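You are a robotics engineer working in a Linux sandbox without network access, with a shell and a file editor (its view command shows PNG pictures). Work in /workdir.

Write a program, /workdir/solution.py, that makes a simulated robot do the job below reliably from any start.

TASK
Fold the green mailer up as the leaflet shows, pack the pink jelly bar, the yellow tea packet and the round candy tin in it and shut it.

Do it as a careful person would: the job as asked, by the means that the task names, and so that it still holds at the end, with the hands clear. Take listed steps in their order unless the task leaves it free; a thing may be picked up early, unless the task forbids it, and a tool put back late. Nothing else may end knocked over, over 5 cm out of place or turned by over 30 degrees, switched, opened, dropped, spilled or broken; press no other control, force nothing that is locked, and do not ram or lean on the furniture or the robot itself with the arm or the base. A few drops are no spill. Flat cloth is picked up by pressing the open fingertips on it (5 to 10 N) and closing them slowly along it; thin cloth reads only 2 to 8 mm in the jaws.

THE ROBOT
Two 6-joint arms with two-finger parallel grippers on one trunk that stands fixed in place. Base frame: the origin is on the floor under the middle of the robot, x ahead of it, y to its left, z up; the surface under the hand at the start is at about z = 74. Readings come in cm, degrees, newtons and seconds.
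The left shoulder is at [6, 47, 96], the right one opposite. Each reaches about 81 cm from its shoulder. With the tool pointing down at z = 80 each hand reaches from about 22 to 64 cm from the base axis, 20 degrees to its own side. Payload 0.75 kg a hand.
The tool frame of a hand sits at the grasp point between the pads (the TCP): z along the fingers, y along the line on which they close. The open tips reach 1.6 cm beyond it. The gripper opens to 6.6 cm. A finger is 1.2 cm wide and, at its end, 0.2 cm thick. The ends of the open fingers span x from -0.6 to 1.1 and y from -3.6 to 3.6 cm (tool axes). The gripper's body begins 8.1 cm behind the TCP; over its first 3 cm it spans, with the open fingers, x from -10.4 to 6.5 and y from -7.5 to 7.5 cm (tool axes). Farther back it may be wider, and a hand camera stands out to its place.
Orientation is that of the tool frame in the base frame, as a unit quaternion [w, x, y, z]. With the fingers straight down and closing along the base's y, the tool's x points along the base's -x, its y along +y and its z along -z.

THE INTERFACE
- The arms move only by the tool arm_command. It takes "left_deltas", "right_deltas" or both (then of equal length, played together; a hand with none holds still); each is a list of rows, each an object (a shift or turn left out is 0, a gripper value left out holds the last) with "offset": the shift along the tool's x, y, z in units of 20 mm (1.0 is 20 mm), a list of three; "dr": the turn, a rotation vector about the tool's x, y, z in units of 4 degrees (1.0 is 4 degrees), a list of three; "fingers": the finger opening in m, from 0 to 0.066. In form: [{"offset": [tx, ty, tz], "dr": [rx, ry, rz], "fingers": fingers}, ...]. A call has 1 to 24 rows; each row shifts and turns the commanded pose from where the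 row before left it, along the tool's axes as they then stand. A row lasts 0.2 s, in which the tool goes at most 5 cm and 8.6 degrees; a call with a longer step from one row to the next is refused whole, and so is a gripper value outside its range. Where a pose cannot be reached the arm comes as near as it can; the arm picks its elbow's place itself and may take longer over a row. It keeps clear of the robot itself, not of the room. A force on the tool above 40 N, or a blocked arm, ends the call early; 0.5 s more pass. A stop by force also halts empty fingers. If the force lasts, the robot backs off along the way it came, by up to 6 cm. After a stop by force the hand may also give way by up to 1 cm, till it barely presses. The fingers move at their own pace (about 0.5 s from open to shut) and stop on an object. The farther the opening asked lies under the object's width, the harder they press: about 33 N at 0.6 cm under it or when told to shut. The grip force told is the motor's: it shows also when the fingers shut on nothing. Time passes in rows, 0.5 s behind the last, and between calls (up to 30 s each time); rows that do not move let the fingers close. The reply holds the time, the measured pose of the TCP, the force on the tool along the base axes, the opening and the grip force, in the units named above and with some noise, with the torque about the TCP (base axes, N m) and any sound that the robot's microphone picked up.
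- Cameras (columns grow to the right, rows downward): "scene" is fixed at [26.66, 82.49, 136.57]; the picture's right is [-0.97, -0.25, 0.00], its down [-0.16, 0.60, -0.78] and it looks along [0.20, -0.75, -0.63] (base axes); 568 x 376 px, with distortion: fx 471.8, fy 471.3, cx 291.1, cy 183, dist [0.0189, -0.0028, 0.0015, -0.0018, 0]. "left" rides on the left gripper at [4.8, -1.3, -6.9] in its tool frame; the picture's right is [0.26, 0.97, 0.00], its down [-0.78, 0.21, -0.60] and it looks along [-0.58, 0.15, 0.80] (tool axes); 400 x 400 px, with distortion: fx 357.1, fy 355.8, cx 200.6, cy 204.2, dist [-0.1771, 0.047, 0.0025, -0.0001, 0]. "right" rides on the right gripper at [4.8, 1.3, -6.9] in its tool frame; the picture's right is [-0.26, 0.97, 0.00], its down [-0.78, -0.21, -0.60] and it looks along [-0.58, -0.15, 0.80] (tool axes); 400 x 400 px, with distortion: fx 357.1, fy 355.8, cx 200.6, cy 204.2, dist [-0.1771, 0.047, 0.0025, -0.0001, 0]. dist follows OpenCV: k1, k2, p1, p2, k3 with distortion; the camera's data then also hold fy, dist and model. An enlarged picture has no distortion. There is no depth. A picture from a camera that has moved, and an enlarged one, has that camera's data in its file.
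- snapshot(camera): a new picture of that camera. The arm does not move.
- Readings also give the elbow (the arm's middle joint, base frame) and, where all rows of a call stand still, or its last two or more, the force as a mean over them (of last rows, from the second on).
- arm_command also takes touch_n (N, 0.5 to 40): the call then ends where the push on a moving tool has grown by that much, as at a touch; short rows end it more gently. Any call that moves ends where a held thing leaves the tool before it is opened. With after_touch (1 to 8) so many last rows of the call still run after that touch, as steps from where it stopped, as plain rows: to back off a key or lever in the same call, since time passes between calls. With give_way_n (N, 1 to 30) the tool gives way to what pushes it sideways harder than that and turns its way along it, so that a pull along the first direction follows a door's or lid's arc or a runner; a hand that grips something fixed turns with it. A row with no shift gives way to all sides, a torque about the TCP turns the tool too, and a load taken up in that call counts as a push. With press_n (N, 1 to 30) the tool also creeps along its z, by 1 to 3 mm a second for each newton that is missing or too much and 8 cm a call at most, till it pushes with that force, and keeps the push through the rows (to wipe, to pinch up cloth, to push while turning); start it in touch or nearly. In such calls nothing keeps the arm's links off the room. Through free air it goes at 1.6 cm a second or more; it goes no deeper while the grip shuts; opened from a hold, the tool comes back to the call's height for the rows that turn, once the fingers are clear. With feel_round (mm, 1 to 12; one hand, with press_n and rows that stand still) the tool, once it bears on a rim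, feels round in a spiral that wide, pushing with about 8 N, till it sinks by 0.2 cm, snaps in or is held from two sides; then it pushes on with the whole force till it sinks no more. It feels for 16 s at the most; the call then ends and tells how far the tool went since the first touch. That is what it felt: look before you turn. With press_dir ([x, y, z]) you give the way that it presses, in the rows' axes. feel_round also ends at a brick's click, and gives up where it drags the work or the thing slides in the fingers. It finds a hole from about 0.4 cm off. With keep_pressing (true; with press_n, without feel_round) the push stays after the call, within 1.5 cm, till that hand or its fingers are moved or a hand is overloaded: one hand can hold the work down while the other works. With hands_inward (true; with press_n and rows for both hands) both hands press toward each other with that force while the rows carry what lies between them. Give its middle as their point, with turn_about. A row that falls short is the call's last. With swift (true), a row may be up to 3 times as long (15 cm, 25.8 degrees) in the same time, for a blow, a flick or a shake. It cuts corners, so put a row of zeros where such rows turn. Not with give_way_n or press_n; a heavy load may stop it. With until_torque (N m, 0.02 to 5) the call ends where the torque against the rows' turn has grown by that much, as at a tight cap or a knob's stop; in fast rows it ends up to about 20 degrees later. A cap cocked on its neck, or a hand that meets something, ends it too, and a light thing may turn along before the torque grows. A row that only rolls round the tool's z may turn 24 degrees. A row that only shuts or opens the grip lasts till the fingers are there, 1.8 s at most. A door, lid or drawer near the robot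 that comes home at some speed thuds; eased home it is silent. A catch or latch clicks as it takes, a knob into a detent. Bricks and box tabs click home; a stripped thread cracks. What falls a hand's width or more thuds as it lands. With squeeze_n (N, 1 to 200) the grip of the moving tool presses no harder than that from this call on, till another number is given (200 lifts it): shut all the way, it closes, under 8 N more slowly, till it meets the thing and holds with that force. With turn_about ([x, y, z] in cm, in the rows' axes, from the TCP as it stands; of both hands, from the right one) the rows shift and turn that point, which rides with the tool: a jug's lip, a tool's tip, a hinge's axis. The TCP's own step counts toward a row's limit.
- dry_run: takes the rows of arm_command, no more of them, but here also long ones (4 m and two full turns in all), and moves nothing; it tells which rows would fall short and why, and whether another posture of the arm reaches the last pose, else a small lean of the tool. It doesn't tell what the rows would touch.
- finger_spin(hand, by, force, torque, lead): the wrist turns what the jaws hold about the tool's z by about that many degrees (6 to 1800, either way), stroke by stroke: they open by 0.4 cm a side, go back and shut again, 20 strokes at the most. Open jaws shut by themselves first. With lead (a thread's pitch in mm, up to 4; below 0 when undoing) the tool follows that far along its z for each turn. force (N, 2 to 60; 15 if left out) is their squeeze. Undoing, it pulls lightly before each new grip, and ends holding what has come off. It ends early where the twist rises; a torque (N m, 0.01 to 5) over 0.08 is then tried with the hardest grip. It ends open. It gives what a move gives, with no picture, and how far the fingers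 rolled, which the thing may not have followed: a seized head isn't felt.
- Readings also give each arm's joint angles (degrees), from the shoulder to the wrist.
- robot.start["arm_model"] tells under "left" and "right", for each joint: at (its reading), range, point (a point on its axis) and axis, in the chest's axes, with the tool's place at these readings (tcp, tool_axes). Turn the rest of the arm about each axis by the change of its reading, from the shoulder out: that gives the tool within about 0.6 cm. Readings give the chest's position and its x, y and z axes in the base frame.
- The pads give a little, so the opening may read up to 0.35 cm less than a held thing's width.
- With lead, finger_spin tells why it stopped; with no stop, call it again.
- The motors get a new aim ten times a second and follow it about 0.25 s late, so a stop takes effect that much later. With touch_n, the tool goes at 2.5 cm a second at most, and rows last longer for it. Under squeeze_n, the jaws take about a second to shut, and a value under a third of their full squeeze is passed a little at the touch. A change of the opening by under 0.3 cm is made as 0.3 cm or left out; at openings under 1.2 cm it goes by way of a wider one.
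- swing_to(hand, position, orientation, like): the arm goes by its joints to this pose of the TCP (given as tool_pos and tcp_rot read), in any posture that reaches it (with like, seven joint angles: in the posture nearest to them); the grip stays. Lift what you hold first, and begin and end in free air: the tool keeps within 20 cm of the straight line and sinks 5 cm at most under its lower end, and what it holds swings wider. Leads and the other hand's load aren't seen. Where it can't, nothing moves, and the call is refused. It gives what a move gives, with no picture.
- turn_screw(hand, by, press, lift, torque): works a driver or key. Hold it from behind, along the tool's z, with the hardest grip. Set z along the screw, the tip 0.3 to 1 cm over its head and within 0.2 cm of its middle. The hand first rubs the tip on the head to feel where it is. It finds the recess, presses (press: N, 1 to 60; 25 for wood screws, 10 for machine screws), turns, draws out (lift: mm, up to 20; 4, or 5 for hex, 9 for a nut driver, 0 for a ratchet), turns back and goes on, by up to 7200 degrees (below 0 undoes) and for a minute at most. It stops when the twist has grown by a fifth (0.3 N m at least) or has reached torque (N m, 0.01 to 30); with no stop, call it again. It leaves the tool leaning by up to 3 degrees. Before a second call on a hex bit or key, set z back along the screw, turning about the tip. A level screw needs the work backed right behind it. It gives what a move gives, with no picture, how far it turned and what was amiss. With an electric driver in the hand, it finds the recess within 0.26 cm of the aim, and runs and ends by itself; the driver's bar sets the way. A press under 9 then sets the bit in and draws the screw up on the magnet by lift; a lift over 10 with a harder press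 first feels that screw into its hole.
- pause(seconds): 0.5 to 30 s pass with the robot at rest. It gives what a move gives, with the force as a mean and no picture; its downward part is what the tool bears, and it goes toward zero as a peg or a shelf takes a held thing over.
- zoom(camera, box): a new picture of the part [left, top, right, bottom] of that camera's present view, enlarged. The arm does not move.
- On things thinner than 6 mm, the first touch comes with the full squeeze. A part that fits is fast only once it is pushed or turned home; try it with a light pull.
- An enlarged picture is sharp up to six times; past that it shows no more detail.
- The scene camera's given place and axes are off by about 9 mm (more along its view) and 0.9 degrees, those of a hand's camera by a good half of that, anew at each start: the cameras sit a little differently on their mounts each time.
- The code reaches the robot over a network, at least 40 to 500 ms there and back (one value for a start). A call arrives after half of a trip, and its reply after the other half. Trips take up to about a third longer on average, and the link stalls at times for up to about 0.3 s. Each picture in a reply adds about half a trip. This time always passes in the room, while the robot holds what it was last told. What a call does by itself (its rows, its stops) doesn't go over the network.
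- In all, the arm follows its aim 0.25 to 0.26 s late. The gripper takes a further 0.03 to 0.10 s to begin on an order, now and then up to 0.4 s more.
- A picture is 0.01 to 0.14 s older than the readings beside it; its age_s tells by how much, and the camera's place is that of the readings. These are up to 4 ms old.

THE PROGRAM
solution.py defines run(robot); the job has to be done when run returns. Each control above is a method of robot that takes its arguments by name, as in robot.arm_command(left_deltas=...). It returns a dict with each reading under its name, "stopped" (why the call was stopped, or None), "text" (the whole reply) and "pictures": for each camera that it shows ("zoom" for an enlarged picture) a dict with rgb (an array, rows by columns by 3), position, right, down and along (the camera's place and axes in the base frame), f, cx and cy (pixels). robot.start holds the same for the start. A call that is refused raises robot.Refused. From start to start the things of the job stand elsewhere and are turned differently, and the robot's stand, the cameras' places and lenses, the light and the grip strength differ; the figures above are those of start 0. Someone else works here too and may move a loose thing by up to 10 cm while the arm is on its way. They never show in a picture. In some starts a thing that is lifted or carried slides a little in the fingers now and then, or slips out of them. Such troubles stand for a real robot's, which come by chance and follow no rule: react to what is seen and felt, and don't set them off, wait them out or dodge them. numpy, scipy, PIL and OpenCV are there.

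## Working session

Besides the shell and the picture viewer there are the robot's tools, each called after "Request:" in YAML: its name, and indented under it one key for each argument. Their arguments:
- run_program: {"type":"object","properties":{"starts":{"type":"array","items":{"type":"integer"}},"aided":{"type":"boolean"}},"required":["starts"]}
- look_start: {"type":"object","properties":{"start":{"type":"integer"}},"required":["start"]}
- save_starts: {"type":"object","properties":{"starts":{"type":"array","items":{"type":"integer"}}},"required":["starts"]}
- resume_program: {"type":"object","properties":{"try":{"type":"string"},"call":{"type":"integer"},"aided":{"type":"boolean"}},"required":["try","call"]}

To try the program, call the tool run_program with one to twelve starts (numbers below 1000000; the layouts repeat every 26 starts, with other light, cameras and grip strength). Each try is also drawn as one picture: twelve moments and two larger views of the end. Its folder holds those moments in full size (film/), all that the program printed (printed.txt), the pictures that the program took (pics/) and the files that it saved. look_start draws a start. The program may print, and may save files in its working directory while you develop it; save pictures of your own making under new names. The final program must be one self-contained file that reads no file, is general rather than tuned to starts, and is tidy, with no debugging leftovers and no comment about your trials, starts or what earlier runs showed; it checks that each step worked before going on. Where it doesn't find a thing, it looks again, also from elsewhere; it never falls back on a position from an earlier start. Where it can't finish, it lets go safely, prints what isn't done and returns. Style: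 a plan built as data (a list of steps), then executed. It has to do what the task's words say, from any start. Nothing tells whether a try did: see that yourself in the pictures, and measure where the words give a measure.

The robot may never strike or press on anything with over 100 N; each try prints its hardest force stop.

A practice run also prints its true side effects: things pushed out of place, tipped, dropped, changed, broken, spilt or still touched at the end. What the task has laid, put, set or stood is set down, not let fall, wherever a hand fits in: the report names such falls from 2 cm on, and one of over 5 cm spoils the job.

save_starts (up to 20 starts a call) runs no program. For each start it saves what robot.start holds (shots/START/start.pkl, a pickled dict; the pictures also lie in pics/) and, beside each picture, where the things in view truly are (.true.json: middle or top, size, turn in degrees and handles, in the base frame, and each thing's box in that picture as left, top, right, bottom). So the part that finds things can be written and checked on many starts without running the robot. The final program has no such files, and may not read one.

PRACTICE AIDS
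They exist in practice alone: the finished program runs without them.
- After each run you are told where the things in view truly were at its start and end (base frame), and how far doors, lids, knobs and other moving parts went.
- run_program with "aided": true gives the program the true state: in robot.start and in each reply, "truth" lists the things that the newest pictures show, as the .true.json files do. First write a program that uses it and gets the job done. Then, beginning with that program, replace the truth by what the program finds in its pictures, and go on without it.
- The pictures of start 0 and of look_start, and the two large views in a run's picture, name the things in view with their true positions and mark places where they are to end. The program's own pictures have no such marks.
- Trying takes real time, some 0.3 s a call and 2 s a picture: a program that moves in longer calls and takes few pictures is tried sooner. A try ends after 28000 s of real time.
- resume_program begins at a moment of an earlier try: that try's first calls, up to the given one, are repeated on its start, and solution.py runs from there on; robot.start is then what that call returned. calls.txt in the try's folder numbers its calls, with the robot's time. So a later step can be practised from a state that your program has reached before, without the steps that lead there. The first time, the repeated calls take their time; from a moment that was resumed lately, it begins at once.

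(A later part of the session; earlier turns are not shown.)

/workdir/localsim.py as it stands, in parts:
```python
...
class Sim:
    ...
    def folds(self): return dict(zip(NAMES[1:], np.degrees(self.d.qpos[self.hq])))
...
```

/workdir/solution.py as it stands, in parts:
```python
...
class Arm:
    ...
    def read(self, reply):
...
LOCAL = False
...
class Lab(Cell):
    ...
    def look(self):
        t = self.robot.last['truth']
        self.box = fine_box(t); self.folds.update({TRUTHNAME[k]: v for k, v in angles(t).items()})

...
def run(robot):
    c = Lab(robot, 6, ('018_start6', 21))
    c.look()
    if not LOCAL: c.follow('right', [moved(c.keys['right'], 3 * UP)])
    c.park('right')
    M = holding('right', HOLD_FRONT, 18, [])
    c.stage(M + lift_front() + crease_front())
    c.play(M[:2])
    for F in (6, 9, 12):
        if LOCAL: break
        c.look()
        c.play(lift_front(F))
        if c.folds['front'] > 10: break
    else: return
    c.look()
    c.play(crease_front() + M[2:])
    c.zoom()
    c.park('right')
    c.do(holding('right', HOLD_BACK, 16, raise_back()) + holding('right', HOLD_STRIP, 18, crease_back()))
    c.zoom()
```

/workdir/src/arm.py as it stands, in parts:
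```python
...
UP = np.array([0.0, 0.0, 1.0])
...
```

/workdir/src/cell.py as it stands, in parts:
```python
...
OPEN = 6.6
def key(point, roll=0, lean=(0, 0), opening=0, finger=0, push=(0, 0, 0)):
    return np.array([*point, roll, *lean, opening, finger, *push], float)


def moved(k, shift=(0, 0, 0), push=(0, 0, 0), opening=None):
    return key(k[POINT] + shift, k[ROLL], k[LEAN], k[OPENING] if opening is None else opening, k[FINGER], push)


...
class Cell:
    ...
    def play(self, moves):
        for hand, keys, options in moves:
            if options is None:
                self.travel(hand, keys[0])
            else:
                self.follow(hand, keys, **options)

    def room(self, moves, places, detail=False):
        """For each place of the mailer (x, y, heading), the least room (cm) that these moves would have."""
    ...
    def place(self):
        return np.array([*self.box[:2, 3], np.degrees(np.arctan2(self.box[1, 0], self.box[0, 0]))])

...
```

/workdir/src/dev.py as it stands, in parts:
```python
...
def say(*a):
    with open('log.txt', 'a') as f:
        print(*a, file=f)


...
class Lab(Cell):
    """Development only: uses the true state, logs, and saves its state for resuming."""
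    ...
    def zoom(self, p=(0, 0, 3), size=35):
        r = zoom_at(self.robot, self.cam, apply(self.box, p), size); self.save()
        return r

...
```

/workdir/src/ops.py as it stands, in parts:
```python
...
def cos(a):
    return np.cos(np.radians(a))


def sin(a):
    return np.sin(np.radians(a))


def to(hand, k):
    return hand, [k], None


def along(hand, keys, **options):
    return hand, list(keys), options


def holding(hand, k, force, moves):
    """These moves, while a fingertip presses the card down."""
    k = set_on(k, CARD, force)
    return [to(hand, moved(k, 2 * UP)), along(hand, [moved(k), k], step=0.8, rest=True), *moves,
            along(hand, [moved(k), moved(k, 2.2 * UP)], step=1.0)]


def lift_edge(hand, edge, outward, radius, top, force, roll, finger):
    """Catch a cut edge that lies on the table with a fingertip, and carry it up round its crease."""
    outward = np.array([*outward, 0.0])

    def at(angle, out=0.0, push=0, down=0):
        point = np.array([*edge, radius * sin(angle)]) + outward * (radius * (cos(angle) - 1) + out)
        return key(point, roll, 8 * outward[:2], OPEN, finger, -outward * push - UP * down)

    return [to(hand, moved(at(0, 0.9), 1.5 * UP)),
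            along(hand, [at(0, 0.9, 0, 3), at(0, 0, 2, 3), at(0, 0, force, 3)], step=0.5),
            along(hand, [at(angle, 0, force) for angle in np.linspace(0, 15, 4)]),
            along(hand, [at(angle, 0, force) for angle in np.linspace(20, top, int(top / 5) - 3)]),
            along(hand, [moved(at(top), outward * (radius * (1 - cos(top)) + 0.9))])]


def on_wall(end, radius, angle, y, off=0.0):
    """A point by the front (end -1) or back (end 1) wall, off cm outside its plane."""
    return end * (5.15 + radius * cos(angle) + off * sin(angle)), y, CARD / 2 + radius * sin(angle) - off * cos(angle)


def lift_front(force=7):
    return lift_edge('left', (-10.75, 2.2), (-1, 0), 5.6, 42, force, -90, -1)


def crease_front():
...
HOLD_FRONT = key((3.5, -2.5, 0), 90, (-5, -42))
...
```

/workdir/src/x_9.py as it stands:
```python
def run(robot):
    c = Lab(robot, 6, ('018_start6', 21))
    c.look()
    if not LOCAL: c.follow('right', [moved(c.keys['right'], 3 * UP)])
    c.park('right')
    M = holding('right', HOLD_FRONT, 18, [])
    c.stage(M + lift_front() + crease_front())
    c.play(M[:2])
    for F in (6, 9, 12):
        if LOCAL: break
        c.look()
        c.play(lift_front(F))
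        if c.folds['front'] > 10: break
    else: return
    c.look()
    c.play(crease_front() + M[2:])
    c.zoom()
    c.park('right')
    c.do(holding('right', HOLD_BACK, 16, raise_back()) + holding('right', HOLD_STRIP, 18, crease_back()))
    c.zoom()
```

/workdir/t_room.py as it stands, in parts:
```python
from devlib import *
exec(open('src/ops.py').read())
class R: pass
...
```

```bash
cd /workdir && ls start0 start0/pics pics v | head -60; cat l.sh lg.sh mk.sh loc.py t_l1.py; cat localsim.py
```

```text
pics:

start0:
pics

start0/pics:
000_left.json
000_left.png
000_right.json
000_right.png
000_scene.json
000_scene.png

v:
a.png
b.png
cal.pkl
#!/bin/bash
python $1 2>&1 | sed 's/  */ /g; s/\[ /[/g; s/R.f.|floor:[0-9]*//g; s/, 74.1.\]/]/; s/ t0 / /; s/w0.00.2. //; s/w6.6..0 //; s/\[0 0 0\] //' | cut -c1-${2:-230}
#!/bin/bash
cat /workdir/runs/$1*/log.txt | sed 's/  */ /g; s/\[ /[/g' | cut -c1-${2:-200}
#!/bin/bash
cd /workdir/src; cat arm.py model.py motion.py cell.py vision.py dev.py $1 > ../solution.py
from localsim import *
import sys, traceback
def go(S, prog, base=None, **draw):
    t=time.time(); g=load(prog) if base is None else load(prog, base)
    try: g['run'](S)
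    except Exception: print(traceback.format_exc()[-500:]); S.snap('crash')
    print('real',round(time.time()-t),'sim',round(S.d.time))
    return g
from loc import *
S=Sim(6,pose=(33,18.5,-23),folds={'front':42,'left wing':50}); go(S,'ops x_9')
S.draw(S.frames[-25:][2::2],views=((140,25),),centre=(3,0,7),span=50,cols=4)
"""My own rough model of the cell, for designing motions."""
import mujoco, pickle, json, time, copy
import numpy as np, cv2
from scipy.spatial import ConvexHull
from scipy.spatial.transform import Rotation
_g = {}
exec(''.join(open(f'/workdir/src/{n}.py').read() for n in ['arm', 'model']), _g)
globals().update({k: v for k, v in _g.items() if not k.startswith('__')})
KP = np.array([150, 265, 227, 30, 37, 10.4]); KV = KP * np.array([.13, .1, .1, .15, .15, .12])
TRUTHNAME = {'front': 'front wall', 'back': 'back wall', 'lid': 'lid', 'flap': 'flap'}
for s in ('left', 'right'):
    TRUTHNAME.update({s + ' front ear': s + ' front ear', s + ' back ear': s + ' back ear', s + ' wing': s + ' lid wing', s + ' outer': s + ' outer wall', s + ' top': s + ' wall top', s + ' inner': s + ' inner wall'})
ITEMS = {'pink jelly bar': (8, 3.4, 1.8), 'yellow tea packet': (6.6, 4.4, 1.8), 'round candy tin': (5, 5, 1.8)}
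PAR = dict(my=0.0077, mu=0.55, mut=0.4, muc=0.4, dens=0.05, latch=8, lock=False, lo=-60, hi=178, backyield=12)
def f3(v): return ' '.join(f'{x:.6g}' for x in np.ravel(v))
def quat(R): x, y, z, w = Rotation.from_matrix(R).as_quat(); return [w, x, y, z]
def crease_len(n):
    _, c, a, o = PANELS[n]; o = np.array(o); on = o[np.abs((o - c) @ a) < 0.01]
    return np.ptp(on @ np.array([a[1], -a[0]]))
def restof(m): return np.interp(m, [0, 16, 40, 96, 138, 180], [0, 0, 17, 47, 74, 100])

class Refused(Exception): pass

class Sim:
    Refused = Refused
    def __init__(self, start, pose=None, folds=None, offsets=None, verbose=False, **par):
        self.par = P = dict(PAR, **par); self.verbose = verbose
        st = pickle.load(open(f'/workdir/shots/{start}/start.pkl', 'rb')); self.st = st
        T = {}
        for c in ('left', 'right', 'scene'):
            for t in json.load(open(f'/workdir/shots/{start}/pics/000_{c}.true.json'))['things']: T[t['name']] = t
        m = T['green mailer']; pose = pose or (*m['centre'][:2], m['yaw'] + 90)
        self.kin = {h: Kinematics(h, st) for h in HANDS}
        self.offsets = offsets or {h: np.zeros(6) for h in HANDS}
        meshes = []; self.hull = {}
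        def mesh(name, pts, extra):
            meshes.append(f'<mesh name="{name}" vertex="{f3(np.array(pts) / 100)}"/>'); self.hull[name] = np.array(pts, float)
            return f'<geom name="{name}" type="mesh" mesh="{name}" {extra}/>'
        def panel(n):
            par_, c, a, o = PANELS[n]; o = np.array(o, float)
            if n == 'front': o = np.array([(-5.15, 8), (-10.75, 8), (-10.75, -8), (-5.15, -8)])
            if 'ear' in n: o[:, 0] = np.sign(o[:, 0]) * np.maximum(np.abs(o[:, 0]), 5.75)
            area = ConvexHull(o).volume
            g = mesh(n, [[x, y, z] for x, y in o for z in (0, CARD)], f'mass="{area * P["dens"] / 1000}" friction="{P["muc"]}" contype="1" conaffinity="15"')
            j = '<freejoint name="floor"/>' if not par_ else f'<joint name="{n}" pos="{f3([c[0] / 100, c[1] / 100, .0015])}" axis="{a[1]} {-a[0]} 0" range="{np.radians(P["lo"])} {np.radians(P["hi"])}" armature="{2e-5}" damping="{4e-4 * crease_len(n) / 5}"/>'
            at_ = f'pos="{f3([pose[0] / 100, pose[1] / 100, .7401])}" quat="{f3(quat(rz(np.radians(pose[2]))))}"' if not par_ else ''
            return f'<body name="{n}" {at_}>{j}{g}' + ''.join(panel(k) for k in NAMES if PANELS[k][0] == n) + '</body>'
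        def arm(h):
            K = self.kin[h]; H = hand_hulls(h, 0); L = h[0].upper()
            ct = 'contype="2" conaffinity="13"' if h == 'left' else 'contype="4" conaffinity="11"'
            ex = f'mass="0.08" friction="{P["mu"]}" priority="1" condim="4" {ct}'
            def J(k, ax): return f'<joint name="{h}{k}" axis="{ax}" armature="{[.2, .395, .383, .05, .05, .02][k]}" damping="{KV[k]}" solreffriction="0.005 1" solimpfriction="0.99 0.999 0.001"/>'
            I = '<inertial pos="0 0 0" mass="0.5" diaginertia=".003 .003 .003"/>'
            up = ry(K.kink) @ UP * K.upper / 100
            names = ['rail', 'body', 'cam', 'd405']
            parts = ''.join(mesh(f'{L}.{n}', H[2 + i], ex) for i, n in enumerate(names))
            fing = ''.join(f'<body name="{L}.f{i}" gravcomp="1"><joint name="{h}f{i}" type="slide" axis="0 {s} 0" range="0 0.034" armature="0.3" damping="50"/>{mesh(f"{L}.f{i}", H[i], ex)}</body>' for i, s in ((0, 1), (1, -1)))
            fore = mesh(f'{L}.fore', cuboid((0, K.fore + 3), (-3, 3), (-2.5, 2.5)), ex)
            return (f'<body name="{h}0" gravcomp="1" pos="{f3(K.shoulder / 100)}">{I}{J(0, "0 0 1")}<body gravcomp="1">{I}{J(1, "0 1 0")}'
                    f'<body gravcomp="1" pos="{f3(up)}" quat="{f3(quat(ry(-np.pi / 2)))}">{I}{J(2, "0 1 0")}<body name="{L}.fore" gravcomp="1">{I}{J(3, "1 0 0")}{fore}'
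                    f'<body gravcomp="1" pos="{K.fore / 100} 0 0">{I}{J(4, "0 1 0")}<body gravcomp="1">{I}{J(5, "1 0 0")}'
                    f'<body name="{L}.tool" gravcomp="1" pos="{K.wrist / 100} 0 0" quat="{f3(quat(ry(np.pi / 2)))}">{parts}{fing}</body></body></body></body></body></body></body>')
        things = ''
        b = T.get('preserves board') or T.get('pink jelly bar'); self.board = b
        def thing(name, c, yaw, pts, mass):
            return f'<body name="{name}" pos="{f3(np.array(c) / 100)}" quat="{f3(quat(rz(np.radians(yaw))))}"><freejoint/>' + mesh(name, pts, f'mass="{mass}" friction="0.5" contype="8" conaffinity="15"') + '</body>'
        things += thing('preserves board', [*b['centre'][:2], 74.45], b['yaw'], cuboid((-6, 6), (-12.5, 12.5), (-.45, .45)), .15)
        for k, (n, s) in enumerate(ITEMS.items()):
            t = T.get(n) or {'centre': [*(np.array(b['centre'][:2]) + rz(np.radians(b['yaw']))[:2, 1] * 8 * [0, 1, -1][k]), 75.8], 'yaw': b['yaw']}
            pts = cuboid((-s[0] / 2, s[0] / 2), (-s[1] / 2, s[1] / 2), (-.9, .9)) if k < 2 else [[2.5 * np.cos(a), 2.5 * np.sin(a), z] for a in np.arange(24) * np.pi / 12 for z in (-.9, .9)]
            things += thing(n, t['centre'], t['yaw'], pts, .03)
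        world = arm('left') + arm('right') + panel('floor') + things
        world += mesh('platform', cuboid((0, 17.3), (-60, 60), (74.6, 83.3)), 'contype="8" conaffinity="6"')
        world += mesh('leaflet', [[x, y, z] for y in (-15, 45) for x, z in ((max(59.3, pose[0] + 26.3), 74), (max(59.3, pose[0] + 26.3) + 20, 104), (105, 74))], 'contype="8" conaffinity="7"')
        eq = ''.join(f'<joint joint1="{h}f0" joint2="{h}f1" solref="0.004 1"/>' for h in HANDS)
        eq += ''.join(f'<connect name="{s} tab" body1="{s} inner" body2="floor" anchor="0 {sg * .2025} .0015" active="false" solref="0.01 1"/>' for s, sg in (('left', 1), ('right', -1)))
        act = ''.join(f'<position name="{h}{k}" joint="{h}{k}" kp="{KP[k]}"/>' for h in HANDS for k in range(6)) + ''.join(f'<position name="{h}g" joint="{h}f0" kp="22000" forcerange="-66 66"/>' for h in HANDS)
        xml = f'''<mujoco><compiler angle="radian"/><option timestep="0.002" integrator="implicitfast" cone="elliptic" impratio="20"><flag multiccd="enable"/></option>
        <default><geom solref="0.004 1" solimp="0.98 0.995 0.001"/></default><asset>{"".join(meshes)}</asset>
        <worldbody><geom name="table" type="plane" size="2 2 .1" pos="0 0 .74" friction="{P["mut"]}" contype="8" conaffinity="15"/>{world}</worldbody><equality>{eq}</equality><actuator>{act}</actuator></mujoco>'''
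        self.m = M = mujoco.MjModel.from_xml_string(xml); self.d = D = mujoco.MjData(M)
        self.jq = {h: np.array([M.joint(f'{h}{k}').qposadr[0] for k in range(6)]) for h in HANDS}
        self.jv = {h: np.array([M.joint(f'{h}{k}').dofadr[0] for k in range(6)]) for h in HANDS}
        self.hq = np.array([M.joint(n).qposadr[0] for n in NAMES[1:]]); self.hj = np.array([M.joint(n).id for n in NAMES[1:]])
        self.my = np.array([crease_len(n) for n in NAMES[1:]]) * P['my']
        self.rest = np.zeros(len(self.hq)); self.top = np.zeros(len(self.hq))
        for n, v in (folds or {}).items():
            k = NAMES.index(n) - 1; now, top = v if np.ndim(v) else (restof(v), v)
            D.qpos[self.hq[k]] = np.radians(now); self.top[k] = top; self.rest[k] = restof(top)
        self.aim, self.goal, self.w, self.wgoal, self.squeeze, self.hist = {}, {}, {}, {}, {}, []
        for h in HANDS:
            q = self.kin[h].joints(st[h + '_joint angles']); D.qpos[self.jq[h]] = q + self.offsets[h]
            self.aim[h] = self.kin[h].pose(q); self.goal[h] = q; self.w[h] = self.wgoal[h] = 6.6; self.squeeze[h] = 200
            for i in (0, 1): D.qpos[M.joint(f'{h}f{i}').qposadr[0]] = .033
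        self.filt = {h: np.zeros(3) for h in HANDS}; self.touch = {}; self.frames = []; self.clicks = []; self.film = None
        mujoco.mj_forward(M, D); self.advance(0.3)
        self.start = dict(self.reply(), arm_model=st['arm_model'], pictures=st['pictures']); self.start['chest position'] = st['chest position']

    def creases(self):
        a = np.degrees(self.d.qpos[self.hq]); self.top = np.maximum(self.top, a)
        span = np.maximum(self.top - restof(self.top), 16)
        self.rest = np.clip(self.rest, a - span, a + np.where(self.top > 16, self.par['backyield'], 16))
        self.m.qpos_spring[self.hq] = np.radians(self.rest); self.m.jnt_stiffness[self.hj] = self.my / np.radians(span)

    def latch(self):
        M, D = self.m, self.d
        for s, sg in (('left', 1), ('right', -1)):
            e = M.equality(s + ' tab').id
            if not D.eq_active[e]:
                p = apply(inverse(self.body('floor')) @ self.body(s + ' inner'), [0, sg * 20.25, .15])
                if abs(sg * p[1] - 7.67) < .12 and p[2] < .75:
                    M.eq_data[e, 3:6] = np.array([0, sg * 7.67, .49]) / 100; D.eq_active[e] = 1; self.clicks.append(s)

    def advance(self, seconds, path=None):
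        M, D = self.m, self.d; f6 = np.zeros(6)
        n = int(round(seconds / 0.02)); q0 = dict(self.goal)
        for k in range(n):
            for h in (path or {}): self.goal[h] = q0[h] + (path[h] - q0[h]) * (k + 1) / n
            self.hist = self.hist[-6:] + [(dict(self.goal), dict(self.wgoal))]
            goal, wgoal = self.hist[0]
            for i, h in enumerate(HANDS):
                K = self.kin[h]; reach = np.hypot(*(K.links(goal[h])[1] - K.shoulder)[:2])
                up = np.radians([0.2, -0.15, 0.12, 0.2, 0.2, 0.2]); dn = np.radians([-0.18, -0.1 - 0.044 * reach, -0.7, -0.18, -0.33, -0.22])
                D.ctrl[6 * i:6 * i + 6] = goal[h] + self.offsets[h] - (up + dn) / 2
                M.dof_frictionloss[self.jv[h]] = KP * (up - dn) / 2 * self.par.get('fric', 1)
                rate = 0.26 if self.squeeze[h] >= 100 or wgoal[h] > self.w[h] else (0.13 if self.squeeze[h] >= 8 else 0.035)
                self.w[h] += np.clip(wgoal[h] - self.w[h], -rate, rate)
                self.w[h] = max(self.w[h], self.width(h) - 0.7)
                D.ctrl[12 + i] = self.w[h] / 200 - (0.003 if wgoal[h] <= 0 and self.w[h] <= 0 else 0); M.actuator_forcerange[12 + i, 0] = -2 * min(self.squeeze[h], 33)
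            for _ in range(2):
                self.creases(); mujoco.mj_step(M, D, 5)
            self.latch()
            if k % 2 == 0:
                for h in HANDS: self.filt[h] = .7 * self.filt[h] + .3 * self.rawforce(h)
            if k % 3 == 0:
                acc = {}
                for c in range(D.ncon):
                    a, b = sorted((M.geom(D.contact[c].geom1).name, M.geom(D.contact[c].geom2).name))
                    if a[1] == '.' or (a != 'table' and b != 'table'):
                        mujoco.mj_contactForce(M, D, c, f6); acc[a, b] = acc.get((a, b), 0) + f6[0]
                for p, f in acc.items(): self.touch[p] = max(self.touch.get(p, 0), f)
            if self.film and D.time >= self.film[0]:
                self.film[0] = D.time + self.film[1]; self.snap()

    def snap(self, tag=''): self.frames.append((f'{self.d.time:.1f} {tag}', self.d.xpos.copy(), self.d.xmat.copy()))
    def body(self, n): b = self.d.body(n); return frame(b.xmat.reshape(3, 3).copy(), b.xpos * 100)
    def width(self, h): return sum(self.d.qpos[self.m.joint(f'{h}f{i}').qposadr[0]] for i in (0, 1)) * 100
    def folds(self): return dict(zip(NAMES[1:], np.degrees(self.d.qpos[self.hq])))
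    def rawforce(self, h):
        M, D = self.m, self.d; f6 = np.zeros(6); F = np.zeros(3); L = h[0].upper() + '.'
        for c in range(D.ncon):
            k = D.contact[c]; sg = M.geom(k.geom2).name.startswith(L) * 1 - M.geom(k.geom1).name.startswith(L) * 1
            if sg: mujoco.mj_contactForce(M, D, c, f6); F += sg * k.frame.reshape(3, 3).T @ f6[:3]
        return F

    def force(self, h): return self.filt[h]

    def truth(self):
        F = self.body('floor'); yaw = np.degrees(np.arctan2(F[1, 0], F[0, 0])); f = self.folds()
        out = [{'name': 'green mailer', 'centre': np.round(apply(F, [0, 0, .15]), 2).tolist(), 'yaw': round(yaw - 90, 1), 'tilt': int(np.degrees(np.arccos(min(F[2, 2], 1))))}]
        for n in NAMES[1:]:
            out.append({'name': 'green mailer ' + TRUTHNAME[n], 'now': f[n], 'pivot': apply(self.body(n), [*PANELS[n][1], .15]).tolist()})
        for n in list(ITEMS) + ['preserves board']:
            T = self.body(n); out.append({'name': n, 'centre': T[:3, 3].round(2).tolist(), 'yaw': np.degrees(np.arctan2(T[1, 0], T[0, 0])), 'size': ITEMS.get(n, (12, 25, .9))})
        return out

    def reply(self, stopped=None, text=''):
        r = {'time': round(self.d.time, 1), 'stopped': stopped, 'pictures': {}, 'truth': self.truth()}
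        for i, h in enumerate(HANDS):
            K = self.kin[h]; q = self.d.qpos[self.jq[h]] - self.offsets[h]; T = K.pose(q)
            r.update({h + '_tool_pos': T[:3, 3].tolist(), h + '_tcp_rot': quat(T[:3, :3]), h + '_joint angles': np.insert(np.degrees(q) * K.sense, 2, 0).tolist(),
                      h + '_gripper_width': round(max(self.width(h), 0), 2), h + '_force': self.force(h).tolist(), h + '_gripper_force': max(-self.d.actuator_force[12 + i] / 2, 0)})
        r['text'] = text + ' '.join('sound: a click' for _ in self.clicks); self.clicks = []
        r['touch'] = ' '.join(f'{a}|{b}:{f:.0f}' if f >= 1 else f'{a}|{b}' for (a, b), f in sorted(self.touch.items()) if f > (0.05 if a[1] == '.' else 0.6) and 'preserves board' not in (a, b) or (f > .05 and a[1] == '.') or (f > .05 and (a in NAMES or b in NAMES) and 'preserves board' in (a, b))).replace('left ', 'l').replace('right ', 'r'); self.touch = {}
        return r

    def blocked(self, h, T, w):
        q = self.kin[h].solve(T)
        if q is None: print(h, 'beyond reach'); return True
        if np.abs(q[[3, 5]]).max() > np.radians(175) or q[4] > np.radians(125): print(h, 'joint limit', np.degrees(q)); return True
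        for n, hull in enumerate(hand_hulls(h, w)):
            p = apply(T, hull); p = (p[:, None] + (p[None] - p[:, None]) * np.linspace(0, 1, 9)[:, None, None, None]).reshape(-1, 3)
            if ((p[:, 0] < 17.8) & (p[:, 2] < 83.8)).any(): print(h, 'keep-out', n, p[p[:, 2] < 83.8][:, 0].min()); return True
        return False

    def arm_command(self, left_deltas=None, right_deltas=None, squeeze_n=None, **kw):
        rows = {h: r for h, r in (('left', left_deltas), ('right', right_deltas)) if r}
        assert all(1 <= len(r) <= 24 for r in rows.values()) and len({len(r) for r in rows.values()}) == 1
        self.advance(0.16)
        for h in rows:
            if squeeze_n: self.squeeze[h] = squeeze_n
        text = ''
        for k in range(len(next(iter(rows.values())))):
            path = {}; still = True
            for h in rows:
                r = rows[h][k]; o = np.array(r.get('offset', [0, 0, 0])) * 2.; dr = np.array(r.get('dr', [0, 0, 0])) * 4.
                if np.linalg.norm(o) > 5.01 or np.linalg.norm(dr) > (24.01 if np.abs(dr[:2]).max() < 1e-6 and not o.any() else 8.61) or not 0 <= r.get('fingers', 0) <= .066: raise Refused('step')
                T = self.aim[h] @ frame(rot(np.radians(dr)), o); w = r.get('fingers', self.wgoal[h] / 100) * 100
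                if self.blocked(h, T, w): text = f'{h} hand out of reach: row {k + 1}'; break
                still &= not (o.any() or dr.any()) and w != self.wgoal[h]
                self.aim[h] = T; self.wgoal[h] = w; path[h] = self.kin[h].solve(T)
            if text: break
            self.advance(0.8 if still else 0.2, path)
            if max(np.linalg.norm(self.force(h)) for h in rows) > 48 and k > 0:
                for h in rows: self.goal[h] = self.d.qpos[self.jq[h]] - self.offsets[h]; self.aim[h] = self.kin[h].pose(self.goal[h])
                self.advance(0.5); return self.reply('force above 40 N')
        self.advance(0.66)
        return self.reply(None, text)

    def swing_to(self, hand, position, orientation, like=None):
        w, x, y, z = orientation; T = frame(Rotation.from_quat([x, y, z, w]).as_matrix(), position)
        if self.blocked(hand, T, self.wgoal[hand]): raise Refused('swing')
        q = self.kin[hand].solve(T); self.aim[hand] = T
        self.advance(max(1.0, np.abs(q - self.goal[hand]).max() * 1.2), {hand: q}); self.advance(0.8)
        return self.reply()

    def pause(self, seconds): self.advance(seconds); return self.reply()
    def zoom(self, camera, box): self.snap('zoom'); return self.reply()
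    def snapshot(self, camera): return self.reply()

    def draw(self, frames=None, views=((200, 35),), centre=None, span=34, size=(330, 260), cols=None, path='/workdir/v/a.png'):
        if frames is None: frames = self.frames or [('', self.d.xpos, self.d.xmat)]
        if not hasattr(self, 'faces'):
            self.faces = {}
            for n, p in self.hull.items():
                H = ConvexHull(p); eq = np.round(H.equations, 4); self.faces[n] = [(e[:3], p[np.unique(H.simplices[(eq == e).all(1)])]) for e in np.unique(eq, axis=0)]
        ims = []
        for az, el in views:
            for tag, xp, xm in frames:
                fb = self.m.body('floor').id; F = xm[fb].reshape(3, 3); c = xp[fb] * 100 + F @ (np.array(centre if centre is not None else (0, 0, 6.)))
                a, e = np.radians(az) + np.arctan2(F[1, 0], F[0, 0]), np.radians(el); toward = np.array([np.cos(a) * np.cos(e), np.sin(a) * np.cos(e), np.sin(e)])
                right = np.array([-np.sin(a), np.cos(a), 0]); down = np.cross(right, toward); s = size[0] / span
                im = np.full((size[1], size[0], 3), 225, np.uint8); Z = np.full(size[::-1], -1e9); U, V = np.meshgrid(np.arange(size[0]), np.arange(size[1]))
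                for n, faces in self.faces.items():
                    if n in ('leaflet',) or (n == 'platform' and np.cos(a) < -.3) or n.endswith('.fore'): continue
                    b = self.m.geom(n).bodyid[0]; R = xm[b].reshape(3, 3); o = xp[b] * 100
                    for nrm, p in faces:
                        N = R @ nrm
                        if N @ toward < 1e-3: continue
                        w = p @ R.T + o - c; uv = np.c_[w @ right, w @ down] * s + np.array(size) / 2
                        if (uv.max(0) < 0).any() or (uv.min(0) > size).any(): continue
                        hullpx = cv2.convexHull(np.round(np.clip(uv, -3000, 3000) * 4).astype(np.int32))
                        mask = np.zeros(size[::-1], np.uint8); cv2.fillConvexPoly(mask, hullpx, 1, shift=2); cv2.polylines(mask, [hullpx], True, 2, shift=2); k = mask > 0
                        z = np.clip((N @ w[0] - (N @ right) * (U[k] - size[0] / 2) / s - (N @ down) * (V[k] - size[1] / 2) / s) / (N @ toward), (w @ toward).min(), (w @ toward).max())
                        col = {'L': (90, 110, 200), 'R': (200, 100, 90)}[n[0]] if n[1] == '.' else ((70, 170, 90) if nrm[2] > .5 else (170, 200, 120)) if n in NAMES else {'pink': (240, 130, 190), 'yell': (240, 220, 60), 'roun': (250, 250, 250), 'pres': (200, 160, 110)}.get(n[:4], (120, 120, 120))
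                        sh = (0.6 + 0.4 * abs(N @ unit(toward + UP + .5 * right))) * np.where(mask[k] == 2, .55, 1)
                        win = z > Z[k]; idx = (V[k][win], U[k][win]); Z[idx] = z[win]; im[idx] = np.array(col) * sh[win, None]
                cv2.putText(im, tag, (3, 14), 0, .45, (0, 0, 0), 1); im[:, -1] = 0; im[-1] = 0; ims.append(im)
        cols = cols or min(len(frames), 5)
        W = np.zeros((size[1] * ((len(ims) + cols - 1) // cols), size[0] * cols, 3), np.uint8)
        for k, i in enumerate(ims): W[size[1] * (k // cols):size[1] * (k // cols + 1), size[0] * (k % cols):size[0] * (k % cols + 1)] = i
        cv2.imwrite(path, W[..., ::-1])

def load(name, base=('arm', 'model', 'motion', 'cell', 'vision', 'dev')):
    g = {}
    exec(compile(''.join(open(f'/workdir/src/{n}.py').read() for n in list(base) + name.split()), 'prog', 'exec'), g)
    g['say'] = lambda *a: print(*a); g['LOCAL'] = True
    return g
```

View /workdir/start0/pics/000_scene.png

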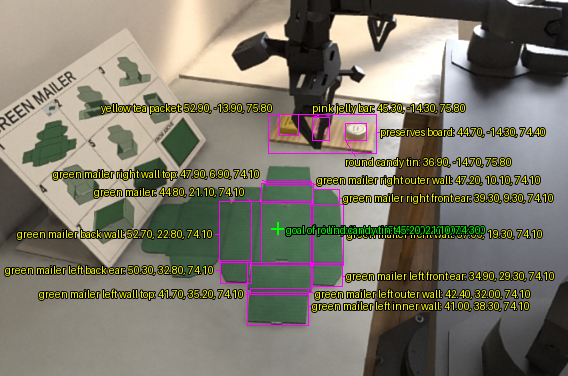

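```bash
cd /workdir && sed -i 's/    c.look()\n    if not LOCAL/XX/' src/x_9.py && python - <<'E'
s=open('src/x_9.py').read()
s=s.replace("    c.look()\n    if not LOCAL: c.follow","    c.leaflet_x = 60\n    c.look()\n    if not LOCAL: c.follow")
open('src/x_9.py','w').write(s)
E
./mk.sh "ops.py x_9.py"; tail -22 solution.py
```

```text
HOLD_STRIP = key((2, -15.3, 0), 0, (0, -30))
def run(robot):
    c = Lab(robot, 6, ('018_start6', 21))
    c.leaflet_x = 60
    c.look()
    if not LOCAL: c.follow('right', [moved(c.keys['right'], 3 * UP)])
    c.park('right')
    M = holding('right', HOLD_FRONT, 18, [])
    c.stage(M + lift_front() + crease_front())
    c.play(M[:2])
    for F in (6, 9, 12):
        if LOCAL: break
        c.look()
        c.play(lift_front(F))
        if c.folds['front'] > 10: break
    else: return
    c.look()
    c.play(crease_front() + M[2:])
    c.zoom()
    c.park('right')
    c.do(holding('right', HOLD_BACK, 16, raise_back()) + holding('right', HOLD_STRIP, 18, crease_back()))
    c.zoom()
```

Request:
resume_program:
  try: "018_start6"
  call: 21
  aided: true

```text
start 6: the program crashed; ended at 89 s after 19 calls; force stops 0; side effects: none; picture: runs/022_start6/film.png
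truly, at the start (base frame, cm): green mailer middle [32.1, 3.1, 74.1], turned -98.0 degrees; pink jelly bar middle [38.9, -23.8, 75.8], turned -78.0 degrees; green mailer inside top [32.5, 3.0, 74.3], turned -98.0 degrees; yellow tea packet middle [46.3, -22.3, 75.8], turned -78.0 degrees; round candy tin middle [30.6, -25.5, 75.8], turned -78.0 degrees; preserves board middle [38.3, -24.0, 74.4], turned -78.0 degrees; green mailer back wall middle [40.1, 2.0, 74.1], turned to -0.0 degrees (shut 90.0, open 0.0); green mailer left back ear middle [41.3, 12.1, 74.1], turned to 0.0 degrees (shut 90.0, open 0.0); green mailer front wall middle [24.2, 4.2, 74.1], turned to -0.0 degrees (shut 90.0, open 0.0); green mailer left outer wall middle [33.6, 14.2, 74.1], turned to -0.0 degrees (shut 90.0, open 0.0); green mailer right inner wall middle [29.7, -14.4, 74.1], turned to -0.0 degrees (shut 90.0, open 0.0); green mailer right back ear middle [38.5, -8.1, 74.1], turned to 0.0 degrees (shut 90.0, open 0.0); green mailer right outer wall middle [30.6, -8.1, 74.1], turned to -0.0 degrees (shut 90.0, open 0.0); green mailer lid middle [47.9, 0.9, 74.1], turned to -0.0 degrees (shut 90.0, open 0.0); green mailer left wall top middle [34.1, 17.4, 74.1], turned to -0.0 degrees (shut 90.0, open 0.0); green mailer left front ear middle [25.7, 14.3, 74.1], turned to -0.0 degrees (shut 90.0, open 0.0)
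truly, at the end (base frame, cm): green mailer middle [35.1, 17.1, 74.2], turned -118.0 degrees; green mailer inside top [35.4, 16.9, 74.3], turned -118.0 degrees; yellow tea packet middle [46.3, -22.3, 75.8], turned -78.0 degrees; round candy tin middle [30.6, -25.5, 75.8], turned -78.0 degrees; green mailer right back ear middle [37.2, 4.3, 74.2], turned to 0.5 degrees (shut 90.0, open 0.0); green mailer right outer wall middle [29.7, 7.2, 74.2], turned to 0.1 degrees (shut 90.0, open 0.0); green mailer back wall middle [42.2, 13.3, 74.2], turned to 0.0 degrees (shut 90.0, open 0.0); green mailer front wall middle [28.0, 20.9, 74.2], turned to 0.2 degrees (shut 90.0, open 0.0); green mailer right wall top middle [28.2, 4.3, 74.2], turned to -0.1 degrees (shut 90.0, open 0.0); green mailer left outer wall middle [40.4, 27.0, 74.2], turned to 0.0 degrees (shut 90.0, open 0.0); green mailer right inner wall middle [26.7, 1.6, 74.2], turned to 0.0 degrees (shut 90.0, open 0.0); green mailer right lid wing middle [44.7, 1.3, 74.2], turned to 0.3 degrees (shut 90.0, open 0.0); green mailer right front ear middle [23.3, 11.8, 74.2], turned to 0.0 degrees (shut 90.0, open 0.0); green mailer left back ear middle [46.9, 22.3, 74.2], turned to 0.5 degrees (shut 90.0, open 0.0); green mailer left front ear middle [33.0, 29.9, 74.2], turned to 0.0 degrees (shut 90.0, open 0.0); green mailer lid middle [49.1, 9.5, 74.2], turned to -0.0 degrees (shut 90.0, open 0.0)
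truly, parts that move: green mailer back wall turns from 90 (shut) to 0 (open) degrees: -0 at the start, -0 to 0.2 on the way, 0 at the end; green mailer left back ear turns from 90 (shut) to 0 (open) degrees: 0 at the start, 0 to 0.5 on the way, 0.5 at the end; green mailer front wall turns from 90 (shut) to 0 (open) degrees: -0 at the start, -0 to 0.2 on the way, 0.2 at the end; green mailer left outer wall turns from 90 (shut) to 0 (open) degrees: -0 at the start, -0 to 0.5 on the way, 0 at the end; green mailer right inner wall turns from 90 (shut) to 0 (open) degrees: -0 at the start, -0 to -0 on the way, 0 at the end; green mailer right back ear turns from 90 (shut) to 0 (open) degrees: 0 at the start, 0 to 0.5 on the way, 0.5 at the end; green mailer right outer wall turns from 90 (shut) to 0 (open) degrees: -0 at the start, -0 to 0.3 on the way, 0.1 at the end; green mailer lid turns from 90 (shut) to 0 (open) degrees: -0 at the start, -0.2 to -0 on the way, -0 at the end
Traceback (most recent call last):
  File "solution.py", line 995, in run
    c.play(M[:2])
    ~~~~~~^^^^^^^
  File "solution.py", line 574, in play
    self.travel(hand, keys[0])
    ~~~~~~~~~~~^^^^^^^^^^^^^^^
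  File "solution.py", line 895, in travel
    super().travel(hand, k); self.log(hand, 'to')
    ~~~~~~~~~~~~~~^^^^^^^^^
  File "solution.py", line 555, in travel
    self.arms.play({hand: path}, {hand: openings}, free=True)
    ~~~~~~~~~~~~~~^^^^^^^^^^^^^^^^^^^^^^^^^^^^^^^^^^^^^^^^^^^
  File "solution.py", line 416, in play
    raise Stopped(reply["stopped"] or "a hand fell short")
<run_path>.Stopped: a hand fell short
```

```bash
cd /workdir && ./lg.sh 022; tail -32 runs/022_start6/text.txt | cut -c1-400
```

```text
22 50.0 run r [3.37 -3.06 2.74] w0.00/25 [1 2 -8] [32.8, 18.1, 74.2] -113.0 t0 
23 54.9 park r [14.17 -46.71 23.98] w6.55/0 [2 5 -4] [32.8, 18.1, 74.2] -113.0 t0 
slide [32.95 18.45 -23.11] -> [34.6 18. -35. ]
24 59.9 to l [0.14 0.04 2.4 ] w6.59/0 [-3 1 3] [32.8, 18.1, 74.2] -113.0 t0 
25 61.6 play l [-0.05 0.2 0.3 ] w6.57/0 [0 -1 18] [32.8, 18.1, 74.1] -113.0 t0 
27 64.4 slide l [-0.04 0.04 1.98] w6.59/0 [-2 2 -9] [35.0, 17.4, 74.2] -118.0 t0 
slide [34.95 17.4 -27.58] -> [34.6 17. -35. ]
28 66.8 to l [-0. 0.03 2.25] w6.59/0 [-6 2 1] [35.0, 17.4, 74.2] -118.0 t0 
29 68.5 play l [-0.04 -0.02 0.3 ] w6.59/0 [5 -1 16] [35.0, 17.4, 74.1] -118.0 t0 
31 71.1 slide l [-0.04 0.25 2.03] w6.59/0 [-2 0 -10] [35.1, 17.1, 74.1] -118.0 t0 
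slide [35.05 17.15 -28.27] -> [34.6 17. -35. ]
32 73.2 to l [0.09 0.18 2.31] w6.59/0 [-7 2 -5] [35.1, 17.1, 74.1] -118.0 t0 
33 74.9 play l [0.05 0.15 0.31] w6.57/0 [3 -2 19] [35.1, 17.1, 74.1] -118.0 t0 
35 77.5 slide l [0.11 0.15 1.89] w6.59/0 [-2 1 -8] [35.1, 17.1, 74.2] -118.0 t0 
slide [35.05 17.12 -28.39] -> [34.6 17. -35. ]
36 79.7 to l [0.19 -0.15 2.24] w6.59/0 [9 -2 -3] [35.1, 17.1, 74.2] -118.0 t0 
37 81.4 play l [0.09 0.06 0.32] w6.55/0 [6 -4 18] [35.1, 17.1, 74.1] -118.0 t0 
39 84.0 slide l [0.03 0.23 1.94] w6.59/0 [-2 0 -9] [35.1, 17.1, 74.2] -118.0 t0 
right_tcp_rot: [0.004, -0.019, 1.0, -0.012]
right_force: [2.5, 2.4, -0.8]
right_wrist_torque: [0.08, -0.03, 0.04]
right_gripper_width: 6.55
right_gripper_force: 0.1
right_joint angles: [37.9, -13.9, 0.0, 116.5, -1.4, 78.0, 35.9]
right_elbow: [4.91, -47.9, 126.6]
left joints allow a turn about the tool's z of: [180.0, -160.0]
chest position: [0.0, -0.0, 96.0]
chest axes: [[1.0, 0.0, 0.0], [0.0, 1.0, 0.0], [0.0, 0.0, 1.0]]
--- 40 arm_command {'right_deltas': 22} None 
time: 88.7
left_tool_pos: [35.18, 16.87, 77.68]
left_tcp_rot: [-0.002, 0.282, 0.96, -0.001]
left_force: [1.1, -2.3, -8.5]
left_wrist_torque: [-0.21, -0.3, -0.01]
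left_gripper_width: 6.59
left_gripper_force: 0.0
left_joint angles: [45.8, 31.0, 0.0, 103.3, 0.4, 45.8, 12.8]
left_elbow: [20.3, 32.3, 118.6]
right_tool_pos: [35.73, 10.22, 78.61]
right_tcp_rot: [0.338, -0.495, 0.791, 0.126]
right_force: [-6.4, -15.8, 5.3]
right_wrist_torque: [0.31, -0.1, 0.21]
right_gripper_width: 0.0
right_gripper_force: 24.2
right_joint angles: [65.2, 50.1, 0.0, 75.2, -33.2, 15.8, 30.0]
right_elbow: [17.3, -22.59, 110.69]
right hand out of reach, approached as far as the arm can: row 19 (row 19: the arm would meet the other arm; short by 2.2 cm and 1.0 degrees)
right joints allow a turn about the tool's z of: [0.0, -200.0]
chest position: [0.0, -0.0, 96.0]
chest axes: [[1.0, 0.0, 0.0], [0.0, 1.0, 0.0], [0.0, 0.0, 1.0]]
```

```bash
cd /workdir
cat > src/x_9.py <<'E'
def run(robot):
    c = Lab(robot, 6, ('022_start6', 27))
    c.leaflet_x = 62
    c.look()
    M = holding('right', HOLD_FRONT, 18, [])
    say(c.room(M + lift_front() + crease_front(), c.place()[None], True))
    c.play(lift_front()[:1])
    c.play(M[:2])
    for F in (6, 9, 12):
        if LOCAL: break
        c.look()
        c.play(lift_front(F))
        if c.folds['front'] > 10: break
    else: return
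    c.look()
    c.play(crease_front() + M[2:])
    c.zoom()
E
./mk.sh "ops.py x_9.py"
```

```text
(no output)
```

Request:
resume_program:
  try: "022_start6"
  call: 27
  aided: true

```text
start 6: the program ran to its end; ended at 106 s after 21 calls; force stops 0; side effects: none; picture: runs/023_start6/film.png
truly, at the start (base frame, cm): green mailer middle [32.1, 3.1, 74.1], turned -98.0 degrees; pink jelly bar middle [38.9, -23.8, 75.8], turned -78.0 degrees; green mailer inside top [32.5, 3.0, 74.3], turned -98.0 degrees; yellow tea packet middle [46.3, -22.3, 75.8], turned -78.0 degrees; round candy tin middle [30.6, -25.5, 75.8], turned -78.0 degrees; preserves board middle [38.3, -24.0, 74.4], turned -78.0 degrees; green mailer back wall middle [40.1, 2.0, 74.1], turned to -0.0 degrees (shut 90.0, open 0.0); green mailer left back ear middle [41.3, 12.1, 74.1], turned to 0.0 degrees (shut 90.0, open 0.0); green mailer front wall middle [24.2, 4.2, 74.1], turned to -0.0 degrees (shut 90.0, open 0.0); green mailer left outer wall middle [33.6, 14.2, 74.1], turned to -0.0 degrees (shut 90.0, open 0.0); green mailer right inner wall middle [29.7, -14.4, 74.1], turned to -0.0 degrees (shut 90.0, open 0.0); green mailer right back ear middle [38.5, -8.1, 74.1], turned to 0.0 degrees (shut 90.0, open 0.0); green mailer right outer wall middle [30.6, -8.1, 74.1], turned to -0.0 degrees (shut 90.0, open 0.0); green mailer lid middle [47.9, 0.9, 74.1], turned to -0.0 degrees (shut 90.0, open 0.0); green mailer left wall top middle [34.1, 17.4, 74.1], turned to -0.0 degrees (shut 90.0, open 0.0); green mailer left front ear middle [25.7, 14.3, 74.1], turned to -0.0 degrees (shut 90.0, open 0.0)
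truly, at the end (base frame, cm): green mailer middle [36.7, 15.9, 74.2], turned -124.0 degrees; pink jelly bar middle [38.9, -23.8, 75.8], turned -78.0 degrees; green mailer inside top [37.0, 15.6, 74.3], turned -124.0 degrees; green mailer back wall middle [43.4, 11.4, 74.2], turned to 0.0 degrees (shut 90.0, open 0.0); green mailer right outer wall middle [30.4, 6.5, 74.2], turned to 0.4 degrees (shut 90.0, open 0.0); green mailer front wall middle [30.1, 20.3, 74.7], turned to 11.4 degrees (shut 90.0, open 0.0); green mailer left front ear middle [35.8, 28.7, 74.7], turned to 0.1 degrees (shut 90.0, open 0.0); green mailer right wall top middle [28.6, 3.8, 74.2], turned to -0.0 degrees (shut 90.0, open 0.0); green mailer left outer wall middle [42.9, 25.2, 74.2], turned to 0.2 degrees (shut 90.0, open 0.0); green mailer lid middle [49.9, 7.0, 74.2], turned to -0.0 degrees (shut 90.0, open 0.0); green mailer right front ear middle [24.5, 11.7, 74.7], turned to 0.0 degrees (shut 90.0, open 0.0); green mailer left wall top middle [44.7, 27.9, 74.2], turned to -0.2 degrees (shut 90.0, open 0.0); green mailer right inner wall middle [26.9, 1.2, 74.2], turned to -0.0 degrees (shut 90.0, open 0.0); green mailer left back ear middle [48.9, 20.0, 74.2], turned to 0.5 degrees (shut 90.0, open 0.0); green mailer left inner wall middle [46.5, 30.5, 74.2], turned to -0.0 degrees (shut 90.0, open 0.0); green mailer left lid wing middle [55.1, 14.6, 74.9], turned to 21.4 degrees (shut 90.0, open 0.0)
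truly, parts that move: green mailer back wall turns from 90 (shut) to 0 (open) degrees: -0 at the start, -0 to 0.3 on the way, 0 at the end; green mailer left back ear turns from 90 (shut) to 0 (open) degrees: 0 at the start, 0 to 0.5 on the way, 0.5 at the end; green mailer front wall turns from 90 (shut) to 0 (open) degrees: -0 at the start, -0 to 36.8 on the way, 11.4 at the end; green mailer left outer wall turns from 90 (shut) to 0 (open) degrees: -0 at the start, -0 to 0.8 on the way, 0.2 at the end; green mailer right inner wall turns from 90 (shut) to 0 (open) degrees: -0 at the start, -0 to -0 on the way, -0 at the end; green mailer right back ear turns from 90 (shut) to 0 (open) degrees: 0 at the start, 0 to 0.7 on the way, 0.7 at the end; green mailer right outer wall turns from 90 (shut) to 0 (open) degrees: -0 at the start, -0 to 0.8 on the way, 0.4 at the end; green mailer lid turns from 90 (shut) to 0 (open) degrees: -0 at the start, -0.2 to -0 on the way, -0 at the end
```

```bash
cd /workdir && ./lg.sh 023 400
```

```text
{'card-body': array([3.51]), 'card-leaflet': array([2.71]), 'card-board': array([13.85]), 'edge': array([11.95]), 'left-reach': array([14.42]), 'left-body': array([1.12]), 'left-leaflet': array([18.71]), 'left-board': array([32.1]), 'left-edge': array([6.64]), 'right-reach': array([3.78]), 'right-body': array([7.14]), 'right-leaflet': array([23.94]), 'right-board': array([19.82]), 'right-edge': ar
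28 68.6 to l [-11.67 2.17 1.21] w6.59/0 [10 -3 -5] [35.0, 17.4, 74.2] -118.0 t0 
29 73.3 to r [3.2 -2.41 2.48] w0.00/25 [0 -1 2] [35.0, 17.4, 74.2] -118.0 t0 
30 76.0 play r [3.42 -2.91 0.84] w0.00/25 [-3 16 16] [34.9, 17.1, 74.1] -118.0 t0 
31 78.1 to l [-11.62 2.18 1.43] w6.59/0 [-1 1 -5] [34.9, 17.0, 74.1] -118.0 t0 
32 80.2 play l [-10.39 2.42 0.03] w6.59/1 [-18 5 1] [35.3, 16.7, 74.1] -119.0 t0 
33 81.7 play l [-10.26 2.45 0.98] w6.59/0 [-11 3 -14] [35.4, 16.7, 74.2] -119.0 t0 fw=10 
34 83.4 play l [-8.01 2.04 3.9 ] w6.59/0 [-2 0 -10] [35.4, 16.7, 74.1] -120.0 t0 
35 84.6 play l [-11.52 2.06 3.62] w6.59/0 [12 -3 -8] [35.4, 16.7, 74.1] -120.0 t0 
36 86.7 to l [-11.34 2.17 1.57] w6.59/0 [-1 0 1] [35.4, 16.6, 74.1] -120.0 t0 
37 89.0 play l [-10.22 2.55 0.07] w6.59/0 [-22 8 2] [36.1, 16.3, 74.1] -121.0 t0 
38 90.5 play l [-10.05 2.58 0.78] w6.59/0 [-15 4 -13] [36.2, 16.2, 74.1] -121.0 t0 fw=8 
39 92.2 play l [-8.83 2.66 3.45] w6.61/0 [-18 7 -5] [36.4, 16.2, 74.1] -122.0 t0 fw=37 
40 93.3 play l [-11.76 2.31 3.46] w6.59/0 [12 -4 -7] [36.4, 16.2, 74.1] -122.0 t0 fw=14 
41 95.4 to l [-11.67 4.11 1.43] w6.59/0 [-10 2 2] [36.4, 16.2, 74.1] -122.0 t0 fw=14 
42 97.9 play l [-5.18 4.2 4.06] w5.04/0 [-12 -1 4] [36.6, 16.1, 74.1] -124.0 t0 fw=11 
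43 99.6 play l [-1.7 4.02 2.27] w3.46/0 [-11 1 6] [36.6, 16.1, 74.1] -124.0 t0 fw=11 
44 100.7 play l [-1.1 4.07 1.26] w3.46/0 [-11 0 6] [36.6, 16.1, 74.1] -124.0 t0 fw=11 
45 101.8 play l [-0.94 4.07 0.61] w3.46/1 [-12 0 8] [36.6, 16.1, 74.1] -124.0 t0 fw=11 
46 103.7 play l [-6.51 4.2 7.79] w3.46/0 [11 0 -7] [36.6, 16.1, 74.1] -124.0 t0 fw=11 
47 105.8 play r [3.83 -2.75 2.22] w0.00/25 [-3 17 -11] [36.7, 15.9, 74.2] -124.0 t0 fw=11 
```

```bash
cd /workdir && python - <<'E'
s=open('src/ops.py').read()
a=s.index("def lift_edge"); b=s.index("def on_wall")
s=s[:a]+'''def lift_edge(hand, edge, outward, radius, top, force, roll, finger, drift=1.0):
    """Catch a cut edge that lies on the table with a fingertip, and carry it up round its crease.
    The fingertip shoves the blank along a little meanwhile, which keeps it pressed to the edge."""
    outward = np.array([*outward, 0.0])

    def at(angle, out=0.0, push=0, down=0):
        radial = outward * cos(angle) + UP * sin(angle)
        point = np.array([*edge, 0]) + (radius + out) * radial - outward * (radius + drift * min(angle / 30, 1))
        return key(point, roll, 8 * outward[:2], OPEN, finger, -radial * push - UP * down)

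    return [to(hand, moved(at(0, 0.9), 1.5 * UP)),
            along(hand, [at(0, 0.9, 0, 3), at(0, 0, 2, 3), at(0, -0.2, force, 3)], step=0.5),
            along(hand, [at(angle, -0.2, force) for angle in np.arange(0, 31, 5)]),
            along(hand, [at(angle, -0.2, force) for angle in np.arange(35, top + 1, 5)]),
            along(hand, [at(top, 0.8), moved(at(top, 0.8), outward * radius * (1 - cos(top)))])]


'''+s[b:]
s=s.replace("5.6, 42, force","5.6, 65, force")
open('src/ops.py','w').write(s)
E
cat > src/x_9.py <<'E'
def run(robot):
    c = Lab(robot, 6, ('023_start6', 30))
    c.leaflet_x = 62
    c.look()
    M = holding('right', HOLD_FRONT, 18, [])
    for F in (6, 9, 12):
        if LOCAL: break
        c.look()
        c.play(lift_front(F))
        if c.folds['front'] > 20: break
    else: return
    c.look()
    c.play(crease_front() + M[2:])
    c.zoom()
E
./mk.sh "ops.py x_9.py"
```

```text
(no output)
```

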